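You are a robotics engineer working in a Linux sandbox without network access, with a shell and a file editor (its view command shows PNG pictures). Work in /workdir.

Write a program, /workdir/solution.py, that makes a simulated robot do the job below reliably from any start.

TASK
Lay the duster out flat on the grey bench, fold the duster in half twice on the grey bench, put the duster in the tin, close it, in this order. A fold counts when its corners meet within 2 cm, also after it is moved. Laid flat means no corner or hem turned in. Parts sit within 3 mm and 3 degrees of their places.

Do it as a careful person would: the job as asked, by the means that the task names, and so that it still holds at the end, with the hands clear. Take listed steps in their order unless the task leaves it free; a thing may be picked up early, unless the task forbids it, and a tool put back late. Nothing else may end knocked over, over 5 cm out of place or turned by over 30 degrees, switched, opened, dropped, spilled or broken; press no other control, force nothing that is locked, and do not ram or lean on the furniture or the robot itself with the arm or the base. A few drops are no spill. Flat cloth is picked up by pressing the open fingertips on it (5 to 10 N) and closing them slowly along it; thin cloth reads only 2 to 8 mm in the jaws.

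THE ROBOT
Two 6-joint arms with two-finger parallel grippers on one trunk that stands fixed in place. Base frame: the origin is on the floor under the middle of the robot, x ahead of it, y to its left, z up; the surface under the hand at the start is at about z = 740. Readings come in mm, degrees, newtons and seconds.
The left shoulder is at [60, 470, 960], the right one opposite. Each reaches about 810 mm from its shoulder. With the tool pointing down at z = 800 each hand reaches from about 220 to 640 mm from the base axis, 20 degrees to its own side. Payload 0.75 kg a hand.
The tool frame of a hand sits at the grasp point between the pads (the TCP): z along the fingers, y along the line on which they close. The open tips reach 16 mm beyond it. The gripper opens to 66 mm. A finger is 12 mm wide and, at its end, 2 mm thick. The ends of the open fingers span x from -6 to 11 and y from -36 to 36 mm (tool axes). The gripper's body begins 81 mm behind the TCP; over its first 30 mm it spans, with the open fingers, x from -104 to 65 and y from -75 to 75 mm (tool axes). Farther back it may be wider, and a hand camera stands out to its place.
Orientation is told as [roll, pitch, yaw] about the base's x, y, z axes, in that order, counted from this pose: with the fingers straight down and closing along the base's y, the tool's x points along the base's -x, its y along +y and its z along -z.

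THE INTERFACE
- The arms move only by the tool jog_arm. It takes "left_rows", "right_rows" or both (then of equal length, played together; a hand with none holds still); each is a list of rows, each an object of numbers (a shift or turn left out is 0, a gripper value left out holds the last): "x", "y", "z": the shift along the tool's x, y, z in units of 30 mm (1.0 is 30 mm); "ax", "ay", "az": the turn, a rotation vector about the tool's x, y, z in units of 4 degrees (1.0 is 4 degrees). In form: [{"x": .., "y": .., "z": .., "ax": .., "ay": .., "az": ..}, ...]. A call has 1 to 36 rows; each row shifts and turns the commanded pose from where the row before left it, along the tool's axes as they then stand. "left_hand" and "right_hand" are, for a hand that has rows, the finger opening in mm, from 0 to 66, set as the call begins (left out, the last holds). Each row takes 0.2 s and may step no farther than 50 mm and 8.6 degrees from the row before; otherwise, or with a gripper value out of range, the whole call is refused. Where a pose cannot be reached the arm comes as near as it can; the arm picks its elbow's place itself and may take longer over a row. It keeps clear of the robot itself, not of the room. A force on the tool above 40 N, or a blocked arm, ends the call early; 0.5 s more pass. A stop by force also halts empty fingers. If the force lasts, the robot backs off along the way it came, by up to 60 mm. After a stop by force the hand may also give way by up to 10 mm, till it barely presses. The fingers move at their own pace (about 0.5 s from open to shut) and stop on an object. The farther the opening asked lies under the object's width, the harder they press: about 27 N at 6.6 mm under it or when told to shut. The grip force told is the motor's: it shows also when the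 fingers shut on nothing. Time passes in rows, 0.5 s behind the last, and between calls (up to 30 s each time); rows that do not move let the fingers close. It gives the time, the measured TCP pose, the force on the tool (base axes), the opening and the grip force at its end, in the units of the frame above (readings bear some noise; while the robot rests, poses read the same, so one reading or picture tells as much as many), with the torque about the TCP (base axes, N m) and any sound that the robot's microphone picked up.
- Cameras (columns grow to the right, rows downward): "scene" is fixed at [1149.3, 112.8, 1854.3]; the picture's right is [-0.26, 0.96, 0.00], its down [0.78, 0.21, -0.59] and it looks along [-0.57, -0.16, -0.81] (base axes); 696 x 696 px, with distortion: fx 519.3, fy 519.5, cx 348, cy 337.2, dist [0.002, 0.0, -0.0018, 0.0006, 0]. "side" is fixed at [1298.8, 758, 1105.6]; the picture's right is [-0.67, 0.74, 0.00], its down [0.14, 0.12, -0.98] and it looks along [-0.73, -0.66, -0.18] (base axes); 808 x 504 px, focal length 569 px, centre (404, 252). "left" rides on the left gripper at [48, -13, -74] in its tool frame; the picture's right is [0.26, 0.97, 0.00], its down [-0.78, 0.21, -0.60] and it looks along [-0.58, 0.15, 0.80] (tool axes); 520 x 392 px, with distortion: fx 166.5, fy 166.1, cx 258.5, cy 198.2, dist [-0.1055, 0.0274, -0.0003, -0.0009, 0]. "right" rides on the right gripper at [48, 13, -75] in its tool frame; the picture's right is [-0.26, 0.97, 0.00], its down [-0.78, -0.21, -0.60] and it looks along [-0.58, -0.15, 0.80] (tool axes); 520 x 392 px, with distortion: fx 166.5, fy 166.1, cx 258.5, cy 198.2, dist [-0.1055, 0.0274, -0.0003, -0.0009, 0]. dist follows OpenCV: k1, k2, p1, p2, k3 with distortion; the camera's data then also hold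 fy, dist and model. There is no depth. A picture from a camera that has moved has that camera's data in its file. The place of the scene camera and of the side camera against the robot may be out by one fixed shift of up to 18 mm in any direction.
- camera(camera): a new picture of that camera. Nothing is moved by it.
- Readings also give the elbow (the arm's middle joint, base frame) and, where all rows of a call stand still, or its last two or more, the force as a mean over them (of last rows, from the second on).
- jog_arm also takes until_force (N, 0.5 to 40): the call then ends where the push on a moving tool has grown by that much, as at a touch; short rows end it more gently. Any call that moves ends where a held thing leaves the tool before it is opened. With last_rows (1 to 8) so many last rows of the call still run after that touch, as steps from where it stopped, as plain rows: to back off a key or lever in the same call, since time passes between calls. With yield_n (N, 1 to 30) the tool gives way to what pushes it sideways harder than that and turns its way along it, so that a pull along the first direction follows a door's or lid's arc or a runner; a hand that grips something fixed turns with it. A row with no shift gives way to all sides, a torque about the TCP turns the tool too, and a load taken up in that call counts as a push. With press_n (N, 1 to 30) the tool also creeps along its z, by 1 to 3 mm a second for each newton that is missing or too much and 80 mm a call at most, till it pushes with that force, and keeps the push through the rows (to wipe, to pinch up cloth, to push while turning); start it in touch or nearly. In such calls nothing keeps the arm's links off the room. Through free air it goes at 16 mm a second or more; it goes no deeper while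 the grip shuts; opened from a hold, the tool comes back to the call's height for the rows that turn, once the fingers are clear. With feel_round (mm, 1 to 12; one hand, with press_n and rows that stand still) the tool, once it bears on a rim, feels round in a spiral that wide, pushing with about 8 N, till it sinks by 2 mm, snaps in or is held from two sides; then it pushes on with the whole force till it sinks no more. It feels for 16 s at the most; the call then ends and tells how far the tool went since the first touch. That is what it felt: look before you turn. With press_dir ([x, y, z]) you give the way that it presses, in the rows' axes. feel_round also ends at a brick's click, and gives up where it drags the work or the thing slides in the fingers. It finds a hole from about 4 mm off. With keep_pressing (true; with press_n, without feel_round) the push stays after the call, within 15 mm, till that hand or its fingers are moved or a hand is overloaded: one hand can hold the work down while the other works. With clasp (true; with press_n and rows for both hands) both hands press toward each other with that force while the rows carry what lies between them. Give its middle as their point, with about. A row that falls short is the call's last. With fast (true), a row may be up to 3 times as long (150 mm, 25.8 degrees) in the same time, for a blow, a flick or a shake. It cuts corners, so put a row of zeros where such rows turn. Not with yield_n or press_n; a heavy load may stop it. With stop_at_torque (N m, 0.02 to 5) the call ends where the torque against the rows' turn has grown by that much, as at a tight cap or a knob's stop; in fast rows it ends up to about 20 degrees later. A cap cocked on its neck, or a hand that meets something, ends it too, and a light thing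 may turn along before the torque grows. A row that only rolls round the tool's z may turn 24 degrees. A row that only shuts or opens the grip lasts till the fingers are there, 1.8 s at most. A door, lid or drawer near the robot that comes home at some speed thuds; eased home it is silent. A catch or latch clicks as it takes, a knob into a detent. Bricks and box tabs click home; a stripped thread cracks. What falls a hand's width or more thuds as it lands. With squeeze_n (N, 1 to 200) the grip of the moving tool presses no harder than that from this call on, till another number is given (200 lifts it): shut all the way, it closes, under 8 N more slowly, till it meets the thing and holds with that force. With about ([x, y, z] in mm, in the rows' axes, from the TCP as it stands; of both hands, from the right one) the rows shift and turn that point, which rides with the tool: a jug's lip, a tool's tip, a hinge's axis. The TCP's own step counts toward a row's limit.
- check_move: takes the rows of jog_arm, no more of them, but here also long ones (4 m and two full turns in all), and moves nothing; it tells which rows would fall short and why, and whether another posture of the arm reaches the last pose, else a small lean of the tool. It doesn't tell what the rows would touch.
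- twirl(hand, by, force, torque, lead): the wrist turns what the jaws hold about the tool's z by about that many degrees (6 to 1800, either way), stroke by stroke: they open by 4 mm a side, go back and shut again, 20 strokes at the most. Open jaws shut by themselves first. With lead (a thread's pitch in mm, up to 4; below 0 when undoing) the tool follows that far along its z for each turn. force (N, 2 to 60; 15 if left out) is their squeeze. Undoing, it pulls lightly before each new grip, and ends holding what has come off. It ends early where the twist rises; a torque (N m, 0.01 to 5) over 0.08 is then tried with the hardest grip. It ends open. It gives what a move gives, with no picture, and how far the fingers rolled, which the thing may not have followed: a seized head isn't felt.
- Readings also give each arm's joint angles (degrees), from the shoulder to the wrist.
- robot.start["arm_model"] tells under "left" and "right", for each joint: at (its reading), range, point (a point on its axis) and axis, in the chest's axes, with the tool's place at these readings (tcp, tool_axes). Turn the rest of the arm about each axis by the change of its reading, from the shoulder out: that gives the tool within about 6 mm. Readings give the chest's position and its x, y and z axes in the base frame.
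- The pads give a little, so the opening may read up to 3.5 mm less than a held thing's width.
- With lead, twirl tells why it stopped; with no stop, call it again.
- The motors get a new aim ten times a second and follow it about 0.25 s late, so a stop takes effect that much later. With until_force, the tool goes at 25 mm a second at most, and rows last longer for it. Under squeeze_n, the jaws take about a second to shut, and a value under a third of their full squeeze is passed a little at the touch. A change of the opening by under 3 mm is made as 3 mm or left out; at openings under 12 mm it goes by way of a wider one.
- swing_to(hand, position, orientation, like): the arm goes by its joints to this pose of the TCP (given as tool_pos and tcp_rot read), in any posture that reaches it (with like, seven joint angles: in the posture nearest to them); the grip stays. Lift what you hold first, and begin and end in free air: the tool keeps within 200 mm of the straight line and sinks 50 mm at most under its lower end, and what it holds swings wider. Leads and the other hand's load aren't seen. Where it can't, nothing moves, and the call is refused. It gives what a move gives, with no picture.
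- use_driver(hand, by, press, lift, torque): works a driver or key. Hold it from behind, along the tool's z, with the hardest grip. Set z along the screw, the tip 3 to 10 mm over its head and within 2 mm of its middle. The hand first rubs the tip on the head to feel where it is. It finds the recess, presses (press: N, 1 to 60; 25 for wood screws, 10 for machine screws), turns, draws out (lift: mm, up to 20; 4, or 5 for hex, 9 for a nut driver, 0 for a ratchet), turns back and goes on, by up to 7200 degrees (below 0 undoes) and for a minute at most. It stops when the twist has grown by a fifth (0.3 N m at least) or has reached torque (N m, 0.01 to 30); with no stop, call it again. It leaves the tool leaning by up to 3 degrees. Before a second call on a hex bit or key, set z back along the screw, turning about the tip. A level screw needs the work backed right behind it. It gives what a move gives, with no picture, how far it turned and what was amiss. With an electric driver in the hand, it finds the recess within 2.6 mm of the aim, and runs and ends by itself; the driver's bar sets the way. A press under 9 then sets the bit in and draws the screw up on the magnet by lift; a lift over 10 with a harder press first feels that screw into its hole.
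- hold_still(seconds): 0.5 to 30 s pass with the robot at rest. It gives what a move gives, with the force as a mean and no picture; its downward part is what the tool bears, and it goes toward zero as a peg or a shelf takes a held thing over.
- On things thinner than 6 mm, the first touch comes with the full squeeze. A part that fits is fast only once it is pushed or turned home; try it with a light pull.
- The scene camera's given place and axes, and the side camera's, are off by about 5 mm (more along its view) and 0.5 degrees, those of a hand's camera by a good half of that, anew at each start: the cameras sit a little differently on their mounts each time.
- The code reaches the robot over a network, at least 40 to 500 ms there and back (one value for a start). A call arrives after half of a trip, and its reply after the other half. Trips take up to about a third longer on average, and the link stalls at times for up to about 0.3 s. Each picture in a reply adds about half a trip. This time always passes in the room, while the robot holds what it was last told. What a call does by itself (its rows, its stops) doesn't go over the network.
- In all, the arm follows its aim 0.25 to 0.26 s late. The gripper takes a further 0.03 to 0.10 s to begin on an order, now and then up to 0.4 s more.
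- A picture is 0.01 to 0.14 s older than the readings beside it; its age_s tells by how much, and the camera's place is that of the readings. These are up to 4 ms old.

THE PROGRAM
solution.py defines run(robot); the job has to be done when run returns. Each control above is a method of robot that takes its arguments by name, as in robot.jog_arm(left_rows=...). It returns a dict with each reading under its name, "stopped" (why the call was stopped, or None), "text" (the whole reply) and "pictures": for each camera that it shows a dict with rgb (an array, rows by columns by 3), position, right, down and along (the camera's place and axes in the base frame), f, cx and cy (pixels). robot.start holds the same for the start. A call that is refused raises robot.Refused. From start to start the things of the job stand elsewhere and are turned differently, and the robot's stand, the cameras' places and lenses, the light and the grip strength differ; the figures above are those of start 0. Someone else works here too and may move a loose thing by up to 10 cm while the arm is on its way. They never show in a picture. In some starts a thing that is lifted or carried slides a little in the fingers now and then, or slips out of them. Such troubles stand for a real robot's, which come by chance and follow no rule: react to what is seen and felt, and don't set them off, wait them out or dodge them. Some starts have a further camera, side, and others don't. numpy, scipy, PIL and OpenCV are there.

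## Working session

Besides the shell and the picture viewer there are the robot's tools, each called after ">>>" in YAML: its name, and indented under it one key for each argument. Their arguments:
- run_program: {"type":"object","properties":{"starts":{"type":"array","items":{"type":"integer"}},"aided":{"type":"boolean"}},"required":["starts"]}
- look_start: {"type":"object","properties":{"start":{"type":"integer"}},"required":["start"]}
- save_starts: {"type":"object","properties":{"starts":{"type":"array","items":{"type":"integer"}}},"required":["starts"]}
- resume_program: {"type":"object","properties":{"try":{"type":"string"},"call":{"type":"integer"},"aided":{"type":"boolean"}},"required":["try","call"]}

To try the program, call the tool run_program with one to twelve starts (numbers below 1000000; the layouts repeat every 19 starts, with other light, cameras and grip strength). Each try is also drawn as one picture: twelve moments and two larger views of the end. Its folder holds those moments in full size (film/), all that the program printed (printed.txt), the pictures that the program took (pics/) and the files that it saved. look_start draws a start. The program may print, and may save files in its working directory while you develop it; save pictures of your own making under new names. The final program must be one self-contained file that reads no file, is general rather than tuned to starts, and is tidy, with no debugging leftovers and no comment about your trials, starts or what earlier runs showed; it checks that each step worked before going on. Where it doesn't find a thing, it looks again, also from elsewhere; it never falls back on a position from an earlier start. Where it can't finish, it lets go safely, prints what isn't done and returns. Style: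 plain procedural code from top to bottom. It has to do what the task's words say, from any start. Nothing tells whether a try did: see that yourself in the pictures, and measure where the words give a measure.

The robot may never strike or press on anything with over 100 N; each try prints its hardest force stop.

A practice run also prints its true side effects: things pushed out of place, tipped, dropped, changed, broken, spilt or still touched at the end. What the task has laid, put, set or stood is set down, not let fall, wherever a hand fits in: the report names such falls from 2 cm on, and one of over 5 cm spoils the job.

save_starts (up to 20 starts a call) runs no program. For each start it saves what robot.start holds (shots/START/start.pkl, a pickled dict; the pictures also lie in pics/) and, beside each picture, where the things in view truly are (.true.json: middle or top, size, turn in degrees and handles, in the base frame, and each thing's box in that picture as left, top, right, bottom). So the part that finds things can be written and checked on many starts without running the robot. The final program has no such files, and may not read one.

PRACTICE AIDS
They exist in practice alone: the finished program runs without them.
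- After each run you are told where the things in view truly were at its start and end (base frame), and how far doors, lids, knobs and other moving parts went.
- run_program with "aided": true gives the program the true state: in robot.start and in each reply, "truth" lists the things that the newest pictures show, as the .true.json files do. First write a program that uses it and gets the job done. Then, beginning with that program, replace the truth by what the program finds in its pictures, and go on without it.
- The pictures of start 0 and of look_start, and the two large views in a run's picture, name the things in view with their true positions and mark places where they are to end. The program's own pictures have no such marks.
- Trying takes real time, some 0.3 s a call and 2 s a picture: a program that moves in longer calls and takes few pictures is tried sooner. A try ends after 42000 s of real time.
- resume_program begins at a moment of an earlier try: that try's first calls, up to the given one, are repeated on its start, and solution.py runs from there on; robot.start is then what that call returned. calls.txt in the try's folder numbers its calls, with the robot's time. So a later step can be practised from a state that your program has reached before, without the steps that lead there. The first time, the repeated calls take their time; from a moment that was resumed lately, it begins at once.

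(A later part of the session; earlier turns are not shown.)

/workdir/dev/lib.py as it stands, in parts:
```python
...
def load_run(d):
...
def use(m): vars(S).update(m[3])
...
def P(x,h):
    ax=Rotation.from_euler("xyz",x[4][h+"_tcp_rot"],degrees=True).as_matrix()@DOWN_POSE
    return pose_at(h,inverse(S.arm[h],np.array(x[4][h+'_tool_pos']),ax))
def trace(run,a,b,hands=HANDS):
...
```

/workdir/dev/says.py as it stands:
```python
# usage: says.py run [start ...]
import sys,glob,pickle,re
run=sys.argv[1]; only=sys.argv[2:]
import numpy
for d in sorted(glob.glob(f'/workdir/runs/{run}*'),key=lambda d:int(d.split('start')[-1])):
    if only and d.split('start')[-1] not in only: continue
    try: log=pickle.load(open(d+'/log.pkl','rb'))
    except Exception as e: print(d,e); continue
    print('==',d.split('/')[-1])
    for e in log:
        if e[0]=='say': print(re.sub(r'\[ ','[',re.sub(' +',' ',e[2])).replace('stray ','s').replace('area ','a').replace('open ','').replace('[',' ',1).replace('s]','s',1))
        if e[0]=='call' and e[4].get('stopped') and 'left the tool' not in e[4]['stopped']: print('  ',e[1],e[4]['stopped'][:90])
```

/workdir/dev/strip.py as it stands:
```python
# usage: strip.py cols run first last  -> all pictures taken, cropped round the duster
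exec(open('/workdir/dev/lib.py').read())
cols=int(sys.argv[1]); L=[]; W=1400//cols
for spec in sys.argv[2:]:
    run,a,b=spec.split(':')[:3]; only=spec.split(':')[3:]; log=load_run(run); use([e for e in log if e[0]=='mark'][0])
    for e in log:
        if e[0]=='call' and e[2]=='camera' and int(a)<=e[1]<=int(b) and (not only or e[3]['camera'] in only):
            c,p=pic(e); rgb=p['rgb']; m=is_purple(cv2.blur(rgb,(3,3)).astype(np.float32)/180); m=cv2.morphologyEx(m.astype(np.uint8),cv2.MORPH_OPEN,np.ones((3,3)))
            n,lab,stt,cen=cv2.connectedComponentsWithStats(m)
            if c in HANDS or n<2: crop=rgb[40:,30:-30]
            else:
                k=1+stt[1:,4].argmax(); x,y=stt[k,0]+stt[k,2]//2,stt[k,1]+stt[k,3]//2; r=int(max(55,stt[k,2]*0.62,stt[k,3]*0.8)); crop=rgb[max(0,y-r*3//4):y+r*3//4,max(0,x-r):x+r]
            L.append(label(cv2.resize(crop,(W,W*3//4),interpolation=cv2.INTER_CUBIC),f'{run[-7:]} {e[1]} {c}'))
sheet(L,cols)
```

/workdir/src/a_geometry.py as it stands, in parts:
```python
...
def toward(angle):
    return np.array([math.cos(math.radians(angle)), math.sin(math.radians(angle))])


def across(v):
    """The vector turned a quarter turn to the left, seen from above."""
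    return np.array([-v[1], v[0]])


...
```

>>> run_program:
  starts: [1,2,4,5,7,8,9,10,11,14,17,18]
  aided: true

```text
start 1: the program ran to its end; ended at 601 s after 409 calls; force stops 0; side effects: lens cloth is still touched; picture: runs/038_start1/film.png
truly, at the start (base frame, mm): duster middle [345.0, 72.0, 756.0], its own corners [[364.0, 211.0, 741.0], [345.0, 92.0, 741.0], [376.0, -70.0, 741.0], [310.0, 93.0, 775.0]], 33% lying open; grey bench top [480.0, 60.0, 740.0], turned -90.0 degrees; box top [355.0, -218.0, 744.0], turned -82.0 degrees; tin middle [355.0, -218.0, 762.0], turned -82.0 degrees; blue lid middle [442.0, 387.0, 757.0], turned -81.0 degrees
truly, at the end (base frame, mm): duster middle [423.0, 53.0, 742.0], its own corners [[547.0, 179.0, 741.0], [309.0, 165.0, 760.0], [298.0, -67.0, 741.0], [538.0, -66.0, 741.0]], 98% lying open; grey bench top [480.0, 60.0, 740.0], turned -90.0 degrees; box top [355.0, -218.0, 744.0], turned -82.0 degrees; tin middle [355.0, -218.0, 762.0], turned -82.0 degrees; blue lid middle [440.0, 428.0, 757.0], turned -90.0 degrees; polishing holder leaflet middle [689.0, -190.0, 508.0], turned -90.0 degrees; etch cell leaflet middle [689.0, 310.0, 508.0], turned -90.0 degrees
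time limit
wall 4696

start 2: the program ran to its end; ended at 443 s after 299 calls; force stops 0; side effects: none; picture: runs/038_start2/film.png
truly, at the start (base frame, mm): duster middle [359.0, -28.0, 753.0], its own corners [[325.0, 112.0, 746.0], [345.0, 1.0, 741.0], [438.0, -127.0, 741.0], [462.0, -15.0, 742.0]], 43% lying open; grey bench top [480.0, 10.0, 740.0], turned -90.0 degrees; box top [409.0, -307.0, 744.0], turned 125.0 degrees; tin middle [409.0, -307.0, 762.0], turned 125.0 degrees; blue lid middle [428.0, 247.0, 757.0], turned -46.0 degrees
truly, at the end (base frame, mm): duster middle [417.0, -309.0, 747.0], its own corners [[437.0, -231.0, 747.0], [434.0, -228.0, 746.0], [437.0, -228.0, 746.0], [441.0, -237.0, 745.0]], 29% lying open; grey bench top [480.0, 10.0, 740.0], turned -90.0 degrees; box top [410.0, -309.0, 744.0], turned 126.0 degrees; tin middle [410.0, -309.0, 762.0], turned 126.0 degrees; blue lid middle [410.0, -311.0, 796.0], turned -55.0 degrees
wall 2878

start 4: the program ran to its end; ended at 601 s after 452 calls; force stops 0; side effects: none; picture: runs/038_start4/film.png
truly, at the start (base frame, mm): duster middle [338.0, -73.0, 756.0], its own corners [[251.0, 5.0, 763.0], [324.0, -58.0, 741.0], [410.0, -187.0, 741.0], [436.0, -70.0, 741.0]], 35% lying open; grey bench top [530.0, -40.0, 740.0], turned -90.0 degrees; box top [465.0, -358.0, 744.0], turned -152.0 degrees; tin middle [465.0, -358.0, 762.0], turned -152.0 degrees; blue lid middle [468.0, 207.0, 757.0], turned 161.0 degrees
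truly, at the end (base frame, mm): duster middle [464.0, -360.0, 747.0], its own corners [[492.0, -280.0, 745.0], [484.0, -284.0, 745.0], [490.0, -289.0, 745.0], [499.0, -285.0, 748.0]], 30% lying open; grey bench top [530.0, -40.0, 740.0], turned -90.0 degrees; box top [463.0, -361.0, 744.0], turned -153.0 degrees; tin middle [463.0, -361.0, 762.0], turned -153.0 degrees; blue lid middle [468.0, -356.0, 799.0], turned -152.0 degrees
time limit
wall 3885

start 5: the program ran to its end; ended at 600 s after 409 calls; force stops 0; side effects: lens cloth is still touched; picture: runs/038_start5/film.png
truly, at the start (base frame, mm): duster middle [448.0, 43.0, 756.0], its own corners [[451.0, 182.0, 741.0], [457.0, 78.0, 741.0], [494.0, -96.0, 741.0], [403.0, 54.0, 765.0]], 31% lying open; grey bench top [580.0, 60.0, 740.0], turned -90.0 degrees; box top [511.0, -316.0, 744.0], turned 20.0 degrees; tin middle [511.0, -316.0, 762.0], turned 20.0 degrees; blue lid middle [586.0, 414.0, 757.0], turned 135.0 degrees
truly, at the end (base frame, mm): duster middle [380.0, -28.0, 752.0], its own corners [[339.0, 82.0, 741.0], [431.0, 69.0, 740.0], [409.0, -133.0, 741.0], [290.0, -138.0, 741.0]], 54% lying open; grey bench top [580.0, 60.0, 740.0], turned -90.0 degrees; box top [511.0, -316.0, 744.0], turned 20.0 degrees; tin middle [511.0, -316.0, 762.0], turned 20.0 degrees; blue lid middle [449.0, 430.0, 757.0], turned -179.0 degrees
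time limit
wall 4897

start 7: the program ran to its end; ended at 565 s after 388 calls; force stops 0; side effects: none; picture: runs/038_start7/film.png
truly, at the start (base frame, mm): duster middle [361.0, -36.0, 752.0], its own corners [[300.0, 99.0, 741.0], [356.0, -4.0, 741.0], [433.0, -153.0, 741.0], [464.0, -67.0, 741.0]], 42% lying open; grey bench top [480.0, 10.0, 740.0], turned -90.0 degrees; box top [400.0, -286.0, 744.0], turned 97.0 degrees; tin middle [400.0, -286.0, 762.0], turned 97.0 degrees; blue lid middle [297.0, 244.0, 757.0], turned 171.0 degrees
truly, at the end (base frame, mm): duster middle [399.0, -288.0, 747.0], its own corners [[453.0, -228.0, 747.0], [449.0, -226.0, 746.0], [453.0, -227.0, 746.0], [452.0, -232.0, 745.0]], 27% lying open; grey bench top [480.0, 10.0, 740.0], turned -90.0 degrees; box top [400.0, -286.0, 744.0], turned 97.0 degrees; tin middle [400.0, -286.0, 762.0], turned 97.0 degrees; blue lid middle [402.0, -287.0, 799.0], turned -171.0 degrees
Stopped: the lid does not sit on the tin. Not done: close the tin.
wall 3822

start 8: the program ran to its end; ended at 603 s after 432 calls; force stops 0; side effects: lens cloth is still touched; picture: runs/038_start8/film.png
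truly, at the start (base frame, mm): duster middle [382.0, -6.0, 754.0], its own corners [[311.0, 94.0, 778.0], [377.0, 20.0, 741.0], [446.0, -96.0, 743.0], [494.0, -4.0, 741.0]], 41% lying open; grey bench top [530.0, 10.0, 740.0], turned -90.0 degrees; box top [366.0, -282.0, 744.0], turned 105.0 degrees; tin middle [366.0, -282.0, 762.0], turned 105.0 degrees; blue lid middle [415.0, 270.0, 757.0], turned 126.0 degrees
truly, at the end (base frame, mm): duster middle [375.0, 0.0, 747.0], its own corners [[470.0, -128.0, 741.0], [470.0, 114.0, 746.0], [321.0, 120.0, 741.0], [313.0, -93.0, 740.0]], 68% lying open; grey bench top [530.0, 10.0, 740.0], turned -90.0 degrees; box top [366.0, -282.0, 744.0], turned 105.0 degrees; tin middle [366.0, -282.0, 762.0], turned 105.0 degrees; blue lid middle [416.0, 429.0, 757.0], turned -179.0 degrees
time limit
wall 5044

start 9: the program ran to its end; ended at 600 s after 444 calls; force stops 0; side effects: lens cloth is still touched; picture: runs/038_start9/film.png
truly, at the start (base frame, mm): duster middle [421.0, -62.0, 752.0], its own corners [[322.0, 0.0, 743.0], [413.0, -58.0, 740.0], [526.0, -152.0, 741.0], [513.0, -22.0, 741.0]], 36% lying open; grey bench top [530.0, -40.0, 740.0], turned -90.0 degrees; box top [374.0, -369.0, 744.0], turned -90.0 degrees; tin middle [374.0, -369.0, 762.0], turned -90.0 degrees; blue lid middle [424.0, 225.0, 757.0], turned 33.0 degrees
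truly, at the end (base frame, mm): duster middle [372.0, 49.0, 745.0], its own corners [[340.0, 179.0, 740.0], [461.0, -31.0, 741.0], [486.0, -16.0, 741.0], [392.0, 152.0, 741.0]], 46% lying open; grey bench top [530.0, -40.0, 740.0], turned -90.0 degrees; box top [374.0, -369.0, 744.0], turned -90.0 degrees; tin middle [374.0, -369.0, 762.0], turned -90.0 degrees; blue lid middle [421.0, 430.0, 757.0], turned 1.0 degrees
time limit
wall 4190

start 10: the program ran to its end; ended at 603 s after 377 calls; force stops 0; side effects: none; picture: runs/038_start10/film.png
truly, at the start (base frame, mm): duster middle [424.0, -12.0, 754.0], its own corners [[335.0, 52.0, 742.0], [423.0, 8.0, 741.0], [515.0, -77.0, 742.0], [535.0, 8.0, 743.0]], 38% lying open; grey bench top [530.0, -40.0, 740.0], turned -90.0 degrees; box top [398.0, -328.0, 744.0], turned -101.0 degrees; tin middle [398.0, -328.0, 762.0], turned -101.0 degrees; blue lid middle [511.0, 324.0, 757.0], turned 135.0 degrees
truly, at the end (base frame, mm): duster middle [467.0, 4.0, 742.0], its own corners [[544.0, -108.0, 741.0], [513.0, 116.0, 741.0], [348.0, 107.0, 741.0], [400.0, -111.0, 741.0]], 71% lying open; grey bench top [530.0, -40.0, 740.0], turned -90.0 degrees; box top [398.0, -328.0, 744.0], turned -101.0 degrees; tin middle [398.0, -328.0, 762.0], turned -101.0 degrees; blue lid middle [455.0, 430.0, 757.0], turned -180.0 degrees
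time limit
wall 4090

start 11: the program ran to its end; ended at 600 s after 402 calls; force stops 1, the hardest at 42 N; side effects: none; picture: runs/038_start11/film.png
truly, at the start (base frame, mm): duster middle [369.0, 59.0, 755.0], its own corners [[266.0, 112.0, 746.0], [358.0, 67.0, 741.0], [473.0, -27.0, 741.0], [452.0, 119.0, 741.0]], 38% lying open; grey bench top [530.0, 60.0, 740.0], turned -90.0 degrees; box top [408.0, -233.0, 744.0], turned -91.0 degrees; tin middle [408.0, -233.0, 762.0], turned -91.0 degrees; blue lid middle [515.0, 325.0, 757.0], turned 143.0 degrees
truly, at the end (base frame, mm): duster middle [355.0, 22.0, 744.0], its own corners [[248.0, 106.0, 741.0], [404.0, 164.0, 741.0], [504.0, -50.0, 748.0], [366.0, -15.0, 743.0]], 78% lying open; grey bench top [530.0, 60.0, 740.0], turned -90.0 degrees; box top [408.0, -233.0, 744.0], turned -91.0 degrees; tin middle [408.0, -233.0, 762.0], turned -91.0 degrees; blue lid middle [450.0, 428.0, 757.0], turned -180.0 degrees
time limit
wall 5010

start 14: the program ran to its end; ended at 601 s after 409 calls; force stops 0; side effects: lens cloth is still touched; picture: runs/038_start14/film.png
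truly, at the start (base frame, mm): duster middle [443.0, -80.0, 755.0], its own corners [[370.0, 3.0, 751.0], [437.0, -61.0, 741.0], [536.0, -161.0, 741.0], [539.0, -86.0, 741.0]], 32% lying open; grey bench top [530.0, -40.0, 740.0], turned -90.0 degrees; box top [475.0, -399.0, 744.0], turned -165.0 degrees; tin middle [475.0, -399.0, 762.0], turned -165.0 degrees; blue lid middle [503.0, 197.0, 757.0], turned -12.0 degrees
truly, at the end (base frame, mm): duster middle [315.0, 11.0, 962.0], its own corners [[297.0, 86.0, 981.0], [340.0, 30.0, 836.0], [296.0, -84.0, 964.0], [295.0, -80.0, 992.0]], 24% lying open; grey bench top [530.0, -40.0, 740.0], turned -90.0 degrees; box top [475.0, -399.0, 744.0], turned -165.0 degrees; tin middle [475.0, -399.0, 762.0], turned -165.0 degrees; blue lid middle [451.0, 428.0, 757.0], turned 1.0 degrees
time limit
wall 4554

start 17: the program ran to its end; ended at 601 s after 435 calls; force stops 1, the hardest at 41 N; side effects: none; picture: runs/038_start17/film.png
truly, at the start (base frame, mm): duster middle [425.0, 25.0, 755.0], its own corners [[331.0, 84.0, 743.0], [420.0, 42.0, 741.0], [519.0, -79.0, 741.0], [515.0, 62.0, 741.0]], 35% lying open; grey bench top [580.0, 60.0, 740.0], turned -90.0 degrees; box top [430.0, -285.0, 744.0], turned 156.0 degrees; tin middle [430.0, -285.0, 762.0], turned 156.0 degrees; blue lid middle [524.0, 327.0, 757.0], turned -71.0 degrees
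truly, at the end (base frame, mm): duster middle [374.0, 6.0, 744.0], its own corners [[261.0, 118.0, 741.0], [260.0, -115.0, 741.0], [499.0, -107.0, 741.0], [474.0, 136.0, 751.0]], 90% lying open; grey bench top [580.0, 60.0, 740.0], turned -90.0 degrees; box top [430.0, -285.0, 744.0], turned 156.0 degrees; tin middle [430.0, -285.0, 762.0], turned 156.0 degrees; blue lid middle [448.0, 432.0, 757.0], turned -89.0 degrees
time limit
wall 4099

start 18: the program ran to its end; ended at 602 s after 408 calls; force stops 1, the hardest at 40 N; side effects: lens cloth is still touched; picture: runs/038_start18/film.png
truly, at the start (base frame, mm): duster middle [407.0, -94.0, 757.0], its own corners [[308.0, -36.0, 749.0], [399.0, -70.0, 740.0], [509.0, -174.0, 741.0], [492.0, -56.0, 741.0]], 33% lying open; grey bench top [480.0, -90.0, 740.0], turned -90.0 degrees; box top [519.0, -394.0, 744.0], turned 66.0 degrees; tin middle [519.0, -394.0, 762.0], turned 66.0 degrees; blue lid middle [382.0, 136.0, 757.0], turned 98.0 degrees
truly, at the end (base frame, mm): duster middle [439.0, -42.0, 976.0], its own corners [[423.0, -172.0, 975.0], [420.0, -63.0, 911.0], [460.0, 98.0, 960.0], [447.0, -69.0, 916.0]], 22% lying open; grey bench top [480.0, -90.0, 740.0], turned -90.0 degrees; box top [519.0, -394.0, 744.0], turned 66.0 degrees; tin middle [519.0, -394.0, 762.0], turned 66.0 degrees; blue lid middle [353.0, 410.0, 757.0], turned 89.0 degrees
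time limit
wall 4660
```

```bash
cd /workdir && python3 dev/lays.py 038 2>&1 | cut -c1-260; for s in 2 4 7; do python3 dev/says.py 038 $s | cut -c1-150 | awk '/^==/{print; f=0} /taken/{f=1} f{print}'; done
```

```text
_start1  33 >20 40 >20 39 >20 43 >20 52 <03 42 >20 52 <32 76[123] >30 83[1] s 87[1] s 86[1] s 87[1] s 98[1]
start10  38 >23 38 >20 42 >13 42 D 78[12] s 86[12] s 88[12] s 84[12] s 78[12] <30 91[13] s 92[1] s 98[1] s 100[1] s 100[1] <23 89[123] s 94[123] s 92[123] s 97[123] s 93[123] s 96[123]
start11  38 >23 73[2] >23 67 s 93* s 100* | 51 | 29 | 29 <32 35 >21 56 <03 48 >21 48
start14  32 <02 53 >21 53 <03 66 s 100* | 91* s 99* s 100* | 53 | 27 | 27 >21 22 <00 22 >20 22 >20 22 D 33 <21 33 >21 36
start17  35 >23 80[2] s 100[2] s 98[2] s 99[2] | 51 | 43 | 52 | 45 | 47 | 47 >20 64 s 81[3] s 83[3] s 83[23] <01 94[3] s 97[3] s 100[3] s 100[3]
start18  33 <02 50 >21 86* s 97* s 100* | 51 | 45 | 53 | 29 | 29 >30 32 >30 28 <31 26 >02 38
_start2  43 >30 73* s 93* s 98* | 51 | 29 | 29
_start4  35 >23 54 <01 59 s 72* s 81* s 88* s 99* | 54 | 41 | 52 | 29 | 29
_start5  31 >20 45 >20 44 >20 35 >20 46 <03 46 >20 44 <32 45 <32 56 <32 57 <03 64
_start7  42 >30 52 <12 50 >30 64 <12 85* s 93* s 100* | 54 | 28 | 27
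_start8  41 >30 46 >30 46 <23 91[3] s 90[3] s 94[3] s 94[3] s 94[3] >01 77* >01 87[3] >01 78* >01 60 <23 60 >01 59
_start9  36 >30 38 >23 85* <01 80* s 90* s 94* s 92* s 97* >23 74* s 89* s 95* s 97* s 99* | 51 | 40 | 48 | 39 | 48 | 48 | 48 | 48
== 038_start2
 186 277s taken 2.6 [3 4 5 8 12 13]
 196 300s SEE [121 126] s3 a0.26 | 0.29 [3 4 5 7 11 11] top 15
 196 300s packet [122.9 127.9] 0.96
 214 335s lid moved True [41.9 202.7]
 230 357s lid moved True [2. -1.5]
 234 361s height tin [-5. -8.8 -1.1] 18 [11.9 -3.4 -3.1 12.3]
 245 372s tin again [1.2 2.6 -0.9] 40
 251 383s down [2.5 0.6 5.6] 29.3
 255 386s height lid [3.7 -3.7 -0.1] 59 [-3.3 -2.6 3.5 2.8]
 255 386s free [2. -3. 37. 1. 2.]
 265 398s closely right lid [1.1 -4.1 1.1] 10
 271 410s lid moved True [3.4 -0.7]
 275 413s height tin [0.1 -3.5 0.7] 20 [0.2 -0.1 -1.2 -0.9]
 288 427s tin again [2.1 1.8 -1.1] 40
 294 437s down [0.5 0.3 3. ] 29.3
 298 441s height lid [2.6 -3.3 -0.9] 58 [-3.2 -3.3 -3.4 -3.3]
 298 441s free [0. -2. 34. -1. 0.]
== 038_start4
 321 435s taken 2.5 [9 9 11 12 15 20]
 331 456s SEE [125 127] s8 a0.27 | 0.29 [8 9 9 9 10 15] top 18
 331 456s packet [129.2 128.2] 0.95
 346 477s lid moved True [9.7 0.7]
 350 481s height tin [-8.8 -7.5 1.3] 18 [18.6 -1.5 -6.5 13.6]
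 360 490s closely right lid [-1.8 -1.4 1.9] 5
 361 490s tin again [-0.2 1.5 -0.3] 31
 367 500s down [2.8 0.2 8.7] 28.8
 371 504s height lid [2.9 0.5 -6.8] 65 [2.3 3. 2.4 1.7]
 371 504s free [1. 1. 40. -6. 0.]
 385 524s lid moved True [6.7 -3.4]
 389 527s height tin [-8.3 -6.8 1. ] 21 [17.3 -1.6 -5.5 13.4]
 401 538s closely right lid [-3.5 -1.7 2.8] 7
 402 538s tin again [0.5 0.8 -1.2] 31
 408 548s down [-0.2 -0.2 0.4] 29.1
 412 552s height lid [-0.7 0.4 -1.2] 64 [-3.8 -3. -3.6 -4.4]
 412 552s free [-2. 1. 34. 0. 0.]
 421 561s closely right lid [2.2 -3. 0.1] 8
 427 573s lid moved True [2.2 -0.7]
 431 576s height tin [-7.8 -7. 0.6] 18 [16.4 -2.7 -5.2 13.9]
 444 588s tin again [-0.1 1.4 -0.8] 32
 450 598s down [3.6 0.4 3.9] 29.1
== 038_start7
 292 433s taken 3.0 [3 3 4 6 6 8]
 302 456s SEE [121 124] s2 a0.26 | 0.27 [1 4 5 5 5 7] top 17
 302 456s packet [123.9 126.3] 0.96
 317 480s lid moved True [3.7 -1.5]
 321 484s height tin [0.6 -0.6 0.5] 28 [-0.4 0.4 -1. -1.8]
 332 495s tin again [1.3 -1.3 -0.9] 29
 338 506s down [0.5 -0.1 6.3] 29.2
 342 510s height lid [4.9 -3.5 1.7] 62 [-3.2 -2.8 2.8 2.3]
 342 510s free [2. -1. 37. 2. 2.]
 347 516s closely right lid [0.1 -3. 3.3] 9
 351 521s lid moved False [32.3 -288.7]
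 355 525s height tin [-1.2 0. 0.3] 1 [-1.2 -0.4 0.3 -0.5]
 361 532s height tin [-1.1 -0. 0.3] 1 [-1.1 -0.3 0.3 -0.5]
 367 539s height tin [-1.7 0.2 0.4] 1 [-2.2 -0.6 0.6 -1. ]
 373 546s height tin [1.9 0. -0.5] 1 [1.9 0.6 -0.5 0.8]
 379 553s height tin [-1.7 -0. 0.4] 1 [-1.7 -0.5 0.4 -0.7]
 385 560s height tin [0.8 -0. -0.2] 1 [0.8 0.3 -0.2 0.3]
```

```bash
cd /workdir && for s in 11 14 17 18 9 4; do python3 dev/says.py 038 $s | cut -c1-130 | grep -B3 -A3 "gripped\|uneven" | grep -v "^--\|smooth\|pair\|lay\|taut" | sed "s/^/$s:/"; done; python3 dev/says.py 038 11 17 18 | grep -v "^ *[0-9]* [0-9]*s \|==" | cut -c1-200
```

```text
11: 140 203s SEE [238 241] s5 a1.00 | 1.0 [243 245 247 247 347 348] top 8
11: 166 246s SEE [137 242] s18 a0.55 | 0.51 [2 14 244 245 248 249] top 21
11: 179 266s pinch [0.0]
11: 202 297s gripped 2.4 [2 6 157 159 160 162]
11: 203 297s uneven [1.7 -6.3]
11: 210 315s SEE [155 121] s19 a0.30 | 0.29 [9 10 15 32 42 46] top 23
11: 210 315s packet [162.7 131.9] 0.80
11: 216 321s SEE [156 121] s19 a0.30 | 0.29 [9 10 15 32 42 46] top 23
14: 205 288s SEE [241 241] s4 a1.01 | 1.0 [239 244 245 248 344 347] top 6
14: 231 331s SEE [120 245] s6 a0.51 | 0.53 [40 43 243 245 245 250] top 6
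14: 251 358s gripped 2.6 [40 44 157 165 165 168]
14: 252 358s uneven [0.1 -2. ]
14: 259 375s SEE [131 127] s40 a0.27 | 0.27 [23 25 27 36 47 55] top 44
14: 259 375s packet [137. 143.4] 0.78
14: 265 380s SEE [131 127] s40 a0.27 | 0.27 [23 25 27 36 47 55] top 44
17: 124 162s SEE [239 242] s9 a1.00 | 0.99 [242 243 246 247 344 348] top 10
17: 145 195s SEE [134 244] s15 a0.56 | 0.51 [7 41 241 241 247 248] top 21
17: 160 221s gripped 2.2 [27 28 180 188 204 210]
17: 161 221s uneven [21.5 19.9]
17: 165 227s SEE [131 204] s20 a0.44 | 0.43 [28 32 185 188 210 211] top 35
17:   166 stopped in row 10 (left hand): the arm was blocked (hand on the other arm); the commanded 
17:   168 stopped in row 1 (left hand): the arm was blocked (hand on the other arm); the commanded p
17:   178 stopped in row 1 (left hand): the arm was blocked (hand on the other arm); the commanded p
17:   180 stopped in row 9 (right hand): the arm was blocked (hand on the other arm); the commanded 
17: 187 257s SEE [131 237] s17 a0.53 | 0.52 [27 43 212 229 235 250] top 25
17: 214 290s gripped 2.4 [37 111 154 178 211 218]
17: 215 290s uneven [13.2 -20. ]
17: 219 296s SEE [166 203] s36 a0.48 | 0.45 [37 117 155 180 214 221] top 38
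17:   221 stopped in row 2 (left hand): the arm was blocked (hand on the other arm); the commanded p
17:   223 stopped in row 2 (left hand): the arm was blocked (hand on the other arm); the commanded p
18: 159 216s SEE [237 241] s8 a0.99 | 1.0 [241 241 242 245 337 349] top 11
18: 180 251s SEE [119 245] s6 a0.51 | 0.51 [4 7 239 242 246 249] top 8
18: 205 286s gripped 0.0 [4 11 237 239 245 247]
18: 209 293s SEE [131 220] s28 a0.45 | 0.45 [11 11 226 235 235 244] top 35
18:   211 stopped in row 1 (left hand): the arm was blocked (hand on the other arm); the commanded p
18:   213 stopped in row 1 (left hand): the arm was blocked (hand on the other arm); the commanded p
18:   223 stopped in row 1 (left hand): the arm was blocked (hand on the other arm); the commanded p
18:   225 stopped in row 5 (right hand): the force on the tool passed its limit at 40 N (the reading
18: 232 331s SEE [118 250] s7 a0.51 | 0.53 [9 13 237 245 247 256] top 8
18: 249 355s gripped 1.8 [16 38 168 179 205 215]
18: 250 355s uneven [14.9 -0.4]
18: 257 373s SEE [140 145] s45 a0.31 | 0.29 [50 58 73 76 109 125] top 60
18: 257 373s packet [153.1 158.7] 0.73
18: 263 379s SEE [146 144] s36 a0.31 | 0.29 [50 58 73 76 109 125] top 60
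9: 285 375s SEE [234 242] s8 a0.98 | 0.99 [238 241 242 248 335 351] top 14
9: 308 412s SEE [128 247] s11 a0.54 | 0.51 [10 16 237 246 248 257] top 20
9: 337 449s gripped 2.3 [21 54 106 117 160 171]
9: 338 449s uneven [41.5 -69.3]
9: 342 455s SEE [121 189] s13 a0.40 | 0.4 [24 53 110 127 163 180] top 49
9:   344 stopped in row 1 (left hand): the arm was blocked (hand on the other arm); the commanded p
9:   347 stopped in row 3 (left hand): the arm was blocked (hand on the other arm); the commanded p
9:   352 stopped in row 5 (left hand): the arm was blocked (hand on the other arm); the commanded p
9:   355 stopped in row 1 (left hand): the arm was blocked (hand on the other arm); the commanded p
9: 364 484s SEE [126 232] s18 a0.49 | 0.48 [23 50 164 171 214 221] top 31
9: 388 515s gripped 2.3 [45 50 85 124 125 167]
9: 389 515s uneven [16.2 -35.4]
9: 393 521s SEE [128 189] s29 a0.38 | 0.39 [46 50 84 121 126 167] top 47
9:   395 stopped in row 1 (left hand): the arm was blocked (hand on the other arm); the commanded p
9:   400 stopped in row 2 (left hand): the arm was blocked (hand on the other arm); the commanded p
4: 211 276s SEE [236 240] s6 a0.98 | 0.99 [242 243 244 246 342 347] top 9
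4: 231 309s SEE [120 242] s11 a0.51 | 0.54 [5 6 243 244 247 248] top 9
4: 249 332s gripped 1.7 [4 6 208 211 214 216]
4: 250 332s uneven [139.7 -178.1]
4: 254 338s SEE [129 207] s21 a0.44 | 0.41 [3 5 218 218 221 221] top 44
4:   256 stopped in row 1 (left hand): the arm was blocked (hand on the other arm); the commanded p
4:   259 stopped in row 1 (right hand): the arm was blocked (hand on the other arm); the commanded 
4:   268 stopped in row 1 (right hand): the arm was blocked (hand on the other arm); the commanded 
4:   270 stopped in row 3 (left hand): the arm was blocked (hand on the other arm); the commanded p
4: 277 371s SEE [120 242] s11 a0.51 | 0.52 [3 7 244 244 245 245] top 17
4: 297 397s gripped 2.5 [2 8 159 160 165 166]
4: 298 397s uneven [-3.5 3.2]
4: 305 414s SEE [124 122] s7 a0.26 | 0.29 [8 9 11 11 15 18] top 15
4: 305 414s packet [130.3 133.8] 0.87
4: 321 435s taken 2.5 [9 9 11 12 15 20]
   396 stopped in row 9 (right hand): the force on the tool passed its limit at 42 N (the reading
   166 stopped in row 10 (left hand): the arm was blocked (hand on the other arm); the commanded 
   168 stopped in row 1 (left hand): the arm was blocked (hand on the other arm); the commanded p
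   170 stopped in row 1 (left hand): the arm was blocked (hand on the other arm); the commanded p
   172 stopped in row 4 (left hand): the arm was blocked (hand on the other arm); the commanded p
   175 stopped in row 4 (left hand): the arm was blocked (hand on the other arm); the commanded p
   178 stopped in row 1 (left hand): the arm was blocked (hand on the other arm); the commanded p
   180 stopped in row 9 (right hand): the arm was blocked (hand on the other arm); the commanded 
   221 stopped in row 2 (left hand): the arm was blocked (hand on the other arm); the commanded p
   223 stopped in row 2 (left hand): the arm was blocked (hand on the other arm); the commanded p
   227 stopped in row 1 (left hand): the arm was blocked (hand on the other arm); the commanded p
   228 stopped in row 3 (left hand): the arm was blocked (hand on the other arm); the commanded p
   229 stopped in row 22 (left hand): the arm was blocked (hand on the other arm); the commanded 
   231 stopped in row 5 (left hand): the arm was blocked (hand on the other arm); the commanded p
   232 stopped in row 4 (left hand): the force on the tool passed its limit at 41 N (the readings
   233 stopped in row 4 (left hand): the arm was blocked (hand on the other arm); the commanded p
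   234 stopped in row 24 (left hand): the arm was blocked (hand on the other arm); the commanded 
   211 stopped in row 1 (left hand): the arm was blocked (hand on the other arm); the commanded p
   213 stopped in row 1 (left hand): the arm was blocked (hand on the other arm); the commanded p
   217 stopped in row 2 (left hand): the arm was blocked (hand on the other arm); the commanded p
   221 stopped in row 1 (left hand): the arm was blocked (hand on the other arm); the commanded p
   223 stopped in row 1 (left hand): the arm was blocked (hand on the other arm); the commanded p
   225 stopped in row 5 (right hand): the force on the tool passed its limit at 40 N (the reading
```

```bash
cd /workdir && python3 dev/strip.py 7 038_start14:206:259 038_start17:125:165 038_start11:141:210 038_start9:286:342 038_start18:160:209
```

```text
(no output)
```

View /workdir/pics/m.png

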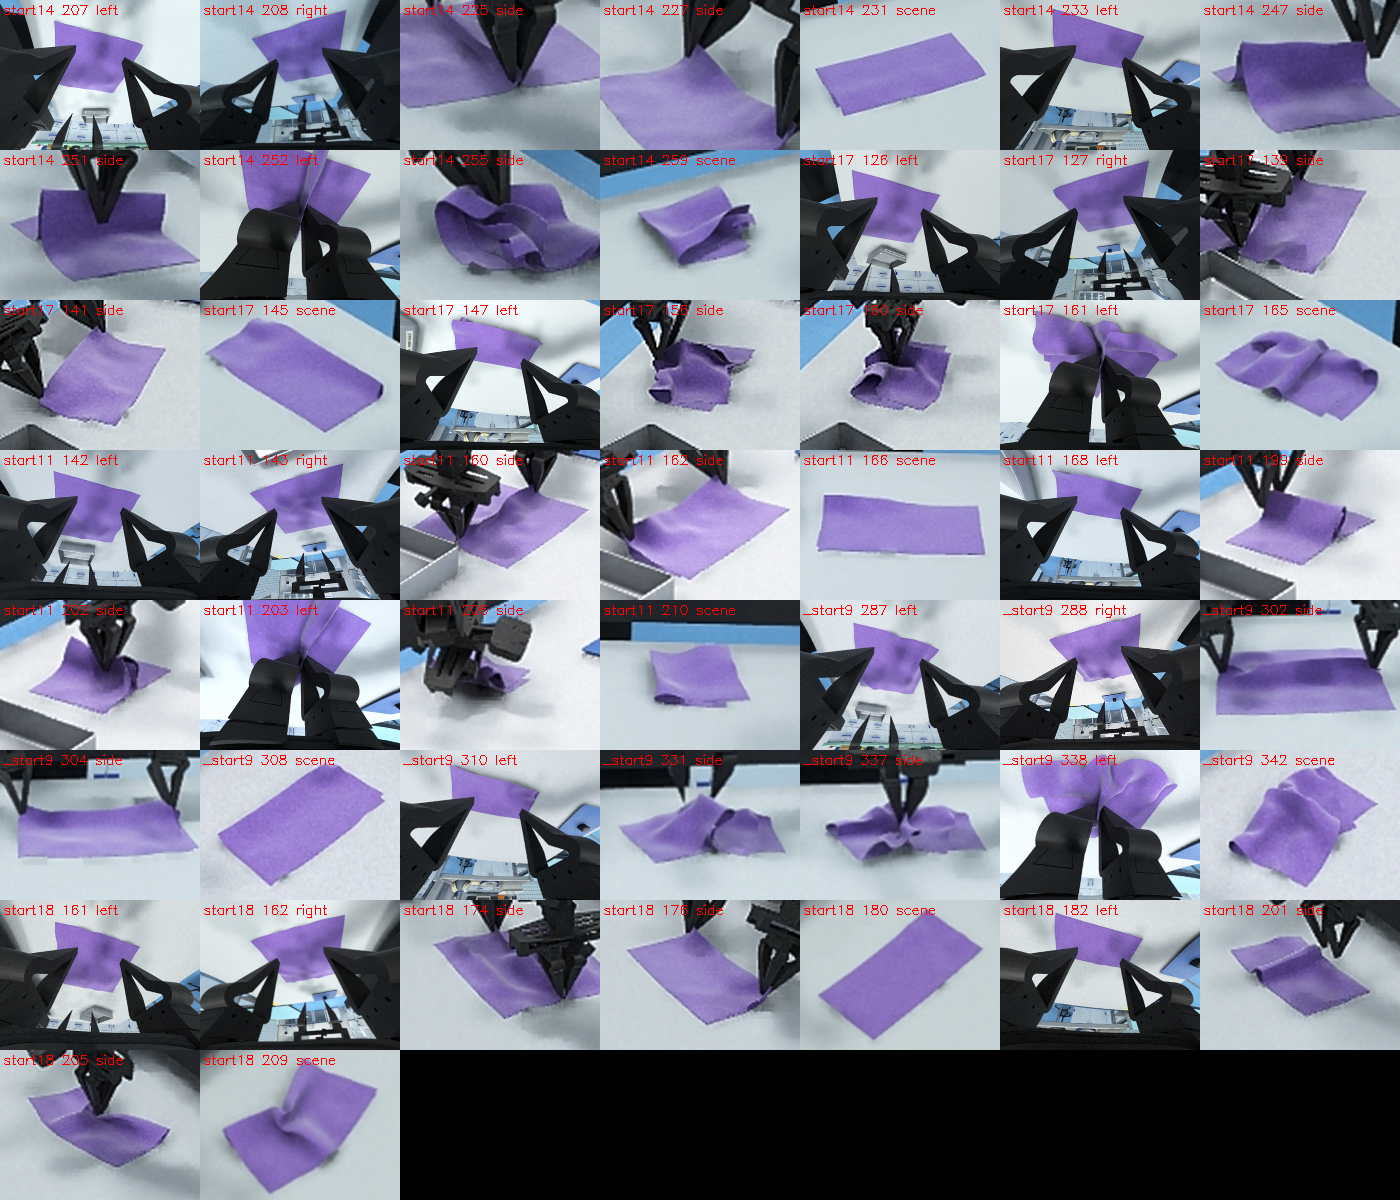

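```bash
cd /workdir && cat > /tmp/t.py <<'E'
exec(open('/workdir/dev/lib.py').read())
for d in sorted(glob.glob('/workdir/runs/03[5-8]*')):
    run=d.split('/')[-1]; log=load_run(run)
    for k,e in enumerate(log):
        if e[0]=='mark' and e[2]=='ridge':
            use(e); out=[]; box=[x for x in log[:k] if x[0]=='note' and x[2][0]=='box'][-1][2][2]; inw=toward(box[2]); edge=box[:2]-box[3]/2*inw
            top=e[4]['duster']['top_z']-740; prev=None
            for x in log[k:k+110]:
                if x[0]=='mark' and x[2] in('fold2','packet','see'): break
                if x[0]!='call': continue
                if x[2]=='camera':
                    t=[t for t in x[4].get('truth') or [] if t['name']=='duster']
                    if t and x[3]['camera']=='side': C=np.array(t[0]['own_corners']); out.append(f"[{np.ptp(C[:,1]):.0f}]")
                else:
                    g=x[4]['left_finger_gap']; p=P(x,'left')[0]
                    if 4<g<10 and prev is not None: q=P(prev,'left')[0]; out.append(f"in {(q[:2]-edge)@inw:.1f}>{(p[:2]-edge)@inw:.1f} side {(q[:2]-edge)@across(inw):.0f}>{(p[:2]-edge)@across(inw):.0f} F{prev[4]['left_wrist_force'][2]:.0f} M{prev[4]['left_moment'][0]:.2f}")
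                    elif g<4: out.append(f"g{g}")
                    prev=x
            print(run[1:3],run[9:],e[1],f'top{top:.0f} w{box[3]:.0f}',*out)
E
python3 /tmp/t.py | cut -c1-200
```

```text
35 12 112 top20 w115 in 1.7>2.9 side -0>-3 F9 M-0.03 g2.5 g2.5 [148]
35 14 147 top15 w120 in 4.7>6.4 side -3>-6 F7 M-0.11 g2.4 g2.4 [148]
35 14 278 top8 w121 in 4.4>6.5 side -5>-6 F10 M0.42 g2.2 g2.2 [158]
35 17 161 top13 w120 in 2.3>2.1 side -2>-5 F12 M-0.07 g2.4 g2.4 [160]
35 17 255 top9 w119 in 4.5>6.8 side -2>-2 F8 M0.35 g3.1 g3.1 [167]
35 18 187 top18 w119 in -0.3>1.0 side 4>1 F9 M-0.10 g2.2 g2.2 [163]
35 9 108 top15 w117 in 7.9>11.2 side -4>-2 F9 M0.30 g2.6 g2.6 [168]
37 0 203 top16 w117 in 4.7>6.2 side -3>-4 F10 M0.33 g2.2 g2.2 [178] g2.9 [163]
37 13 132 top16 w120 in 3.7>5.6 side -6>-6 F10 M-0.03 g2.8 g2.8 [178] g3.1 [167]
37 15 314 top16 w120 in 5.7>7.5 side -3>-3 F10 M0.33 g2.2 g2.0 [166] g2.8 [159]
37 16 136 top16 w121 in 3.2>6.1 side -4>-3 F10 M0.31 g2.5 g2.5 [176] g2.9 [166]
37 16 367 top19 w119
37 6 344 top10 w121 in 3.5>5.1 side 1>-3 F6 M0.00 g2.2 g2.2 [174] g2.9 [166]
37 8 183 top8 w120 in 6.9>8.0 side -5>-5 F9 M0.39 g1.9 g1.9 [218] g2.5 [196]
37 9 389 top9 w120
38 11 168 top21 w121 in 3.9>6.3 side -3>-3 F9 M0.36 g0.0 in 5.3>6.9 side -1>-4 F7 M0.04 g2.4 g2.4 [170] g2.4 [162]
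38 14 233 top6 w122 in 5.0>7.1 side -5>-6 F8 M0.41 g2.2 g2.2 [171] g2.6 [165]
38 17 147 top21 w117 g1.8 g1.8 [202] g2.2 [210]
38 17 189 top25 w124 in -0.4>2.5 side -12>-10 F10 M0.38 g1.8 g1.7 [200] g2.4 [217]
38 18 182 top8 w120 in 3.1>5.7 side -3>-6 F10 M0.41 g1.4 g1.4 [227] g0.0 [246]
38 18 234 top8 w121 in -1.4>0.1 side -3>-7 F8 M0.01 g1.8 g1.8 [207] g1.8 [215]
38 2 140 top11 w122 in 1.9>3.2 side -0>-4 F6 M-0.09 g3.1 g2.9 [178] g2.9 [167]
38 4 233 top9 w122 in 5.5>9.3 side -6>-2 F10 M0.44 g1.4 g1.4 [221] g1.7 [214]
38 4 279 top17 w119 in -0.3>1.0 side -4>-7 F10 M-0.06 g2.2 g2.2 [187] g2.5 [164]
38 7 250 top10 w122 in 1.4>3.9 side -1>-4 F8 M-0.02 g2.2 g2.2 [168] g3.3 [165]
38 9 310 top20 w114 in 1.8>5.4 side -1>-5 F6 M0.05 g2.0 g2.0 [173] g2.3 [167]
38 9 366 top31 w117 in -3.8>-2.5 side 0>-4 F8 M-0.01 g2.0 g2.0 [155] g2.3 [157]
```

```bash
cd /workdir && python3 dev/strip.py 4 038_start9:304:338 038_start17:141:161 038_start11:199:210 && cat > /tmp/t.py <<'E'
exec(open('/workdir/dev/lib.py').read())
trace('038_start9',302,338,['left'])
trace('038_start17',139,161,['left'])
E
python3 /tmp/t.py | grep -v "g5[56]" | cut -c1-150
```

```text
302 cam side [[332, 127, 742], [332, -121, 741], [530, -125, 741], [530, 122, 741]]
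303 404s l [355.1 148.1  17.2] yaw-91 z[28.6 -0.7] F2 g1.7  
304 cam side [[445, 175, 741], [456, -73, 741], [460, -82, 741], [454, 165, 742]]
305 406s l [367.4 150.9  21. ] yaw-91 z[28.6  0.3] F0 g43.9  
306 409s l [323.6 150.1  89.9] yaw-91 z[20.4  0.5] F-3 g43.9  
307 412s l [300.  333.  259.5] yaw-30 z[-0.3 -0.3] F-3 g43.9  
308 cam scene [[447, 175, 741], [457, -73, 741], [462, -82, 741], [459, 164, 741]]
309 416s l [360.6  41.8 118.4] yaw-0 z[0.2 0.5] F0 g66.0  
310 cam left [[447, 175, 741], [457, -73, 741], [462, -82, 741], [459, 164, 741]]
327 438s l [349.7  33.9   0.1] yaw0 z[ 1.2 -0.4] F2 g7.6 stopped in row 2 (left hand): the held thing left the tool; the commanded pose is now the mea
328 440s l [351.1  32.9  13.6] yaw0 z[ 1.  -1.1] F-3 g2.0  
329 442s l [306.4  39.1  30.6] yaw1 z[ 0.1 -0.4] F1 g2.0  
330 443s l [306.   39.6  28.7] yaw1 z[ 0.2 -0.4] F1 g36.0  
331 cam side [[413, 146, 741], [434, -27, 741], [433, -18, 741], [422, 96, 741]]
332 445s l [366.7  40.1  16.4] yaw-0 z[-0.   0.1] F0 g36.0  
333 446s l [368.5  39.5  17.6] yaw0 z[0.1 0.3] F1 g36.0  
334 447s l [368.2  36.9  17.8] yaw0 z[ 0.  -0.3] F-1 g36.0  
335 448s l [366.6  40.1  15.1] yaw-0 z[-0.2  0.2] F-1 g36.0  
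336 449s l [365.9  41.3  15.4] yaw-0 z[-0.2  0.6] F-1 g2.3  
337 cam side [[415, 151, 741], [433, -8, 741], [452, -16, 747], [425, 98, 741]]
338 cam left [[415, 151, 741], [433, -8, 741], [452, -16, 747], [425, 98, 741]]
139 cam side [[298, 124, 741], [306, -124, 743], [503, -121, 741], [501, 123, 741]]
140 188s l [353.  145.3  18.2] yaw-90 z[29.1 -1.1] F2 g1.9  
141 cam side [[449, 164, 741], [422, -82, 741], [463, -77, 741], [456, 164, 741]]
142 189s l [363.7 151.3  21.7] yaw-90 z[28.6  0.2] F-2 g43.9  
143 192s l [318.6 151.1  90.4] yaw-90 z[20.6  0.1] F-3 g43.9  
144 195s l [298.4 331.4 258.9] yaw-30 z[-0.2  0.1] F-2 g43.9  
145 cam scene [[449, 164, 741], [422, -82, 741], [463, -77, 741], [456, 164, 742]]
146 198s l [362.3  35.7 120.2] yaw1 z[-0.   0.3] F-0 g65.9  
147 cam left [[449, 164, 741], [422, -82, 741], [463, -77, 741], [456, 164, 742]]
152 206s l [344.3  30.5   2.6] yaw2 z[ 0.5 -0.2] F9 g14.0  
153 208s l [341.7  33.7   7.7] yaw2 z[-0.   0.5] F-3 g1.8  
154 211s l [304.4  28.8  30.8] yaw2 z[ 0.2 -0.4] F2 g1.8  
155 212s l [303.7  29.9  28. ] yaw2 z[ 0.1 -0.2] F1 g35.8  
156 cam side [[410, 147, 741], [417, -55, 741], [433, -28, 741], [416, 120, 742]]
157 214s l [363.4  33.7  15.2] yaw2 z[-0.1  0. ] F1 g35.8  
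158 215s l [365.7  32.1  18.1] yaw2 z[-0.  -0.1] F1 g35.8  
159 221s l [366.9  30.8  18.6] yaw2 z[-0. -0.] F1 g2.2  
160 cam side [[409, 154, 741], [418, -56, 741], [445, -47, 741], [425, 132, 741]]
161 cam left [[409, 154, 741], [418, -56, 741], [445, -47, 741], [425, 132, 741]]
```

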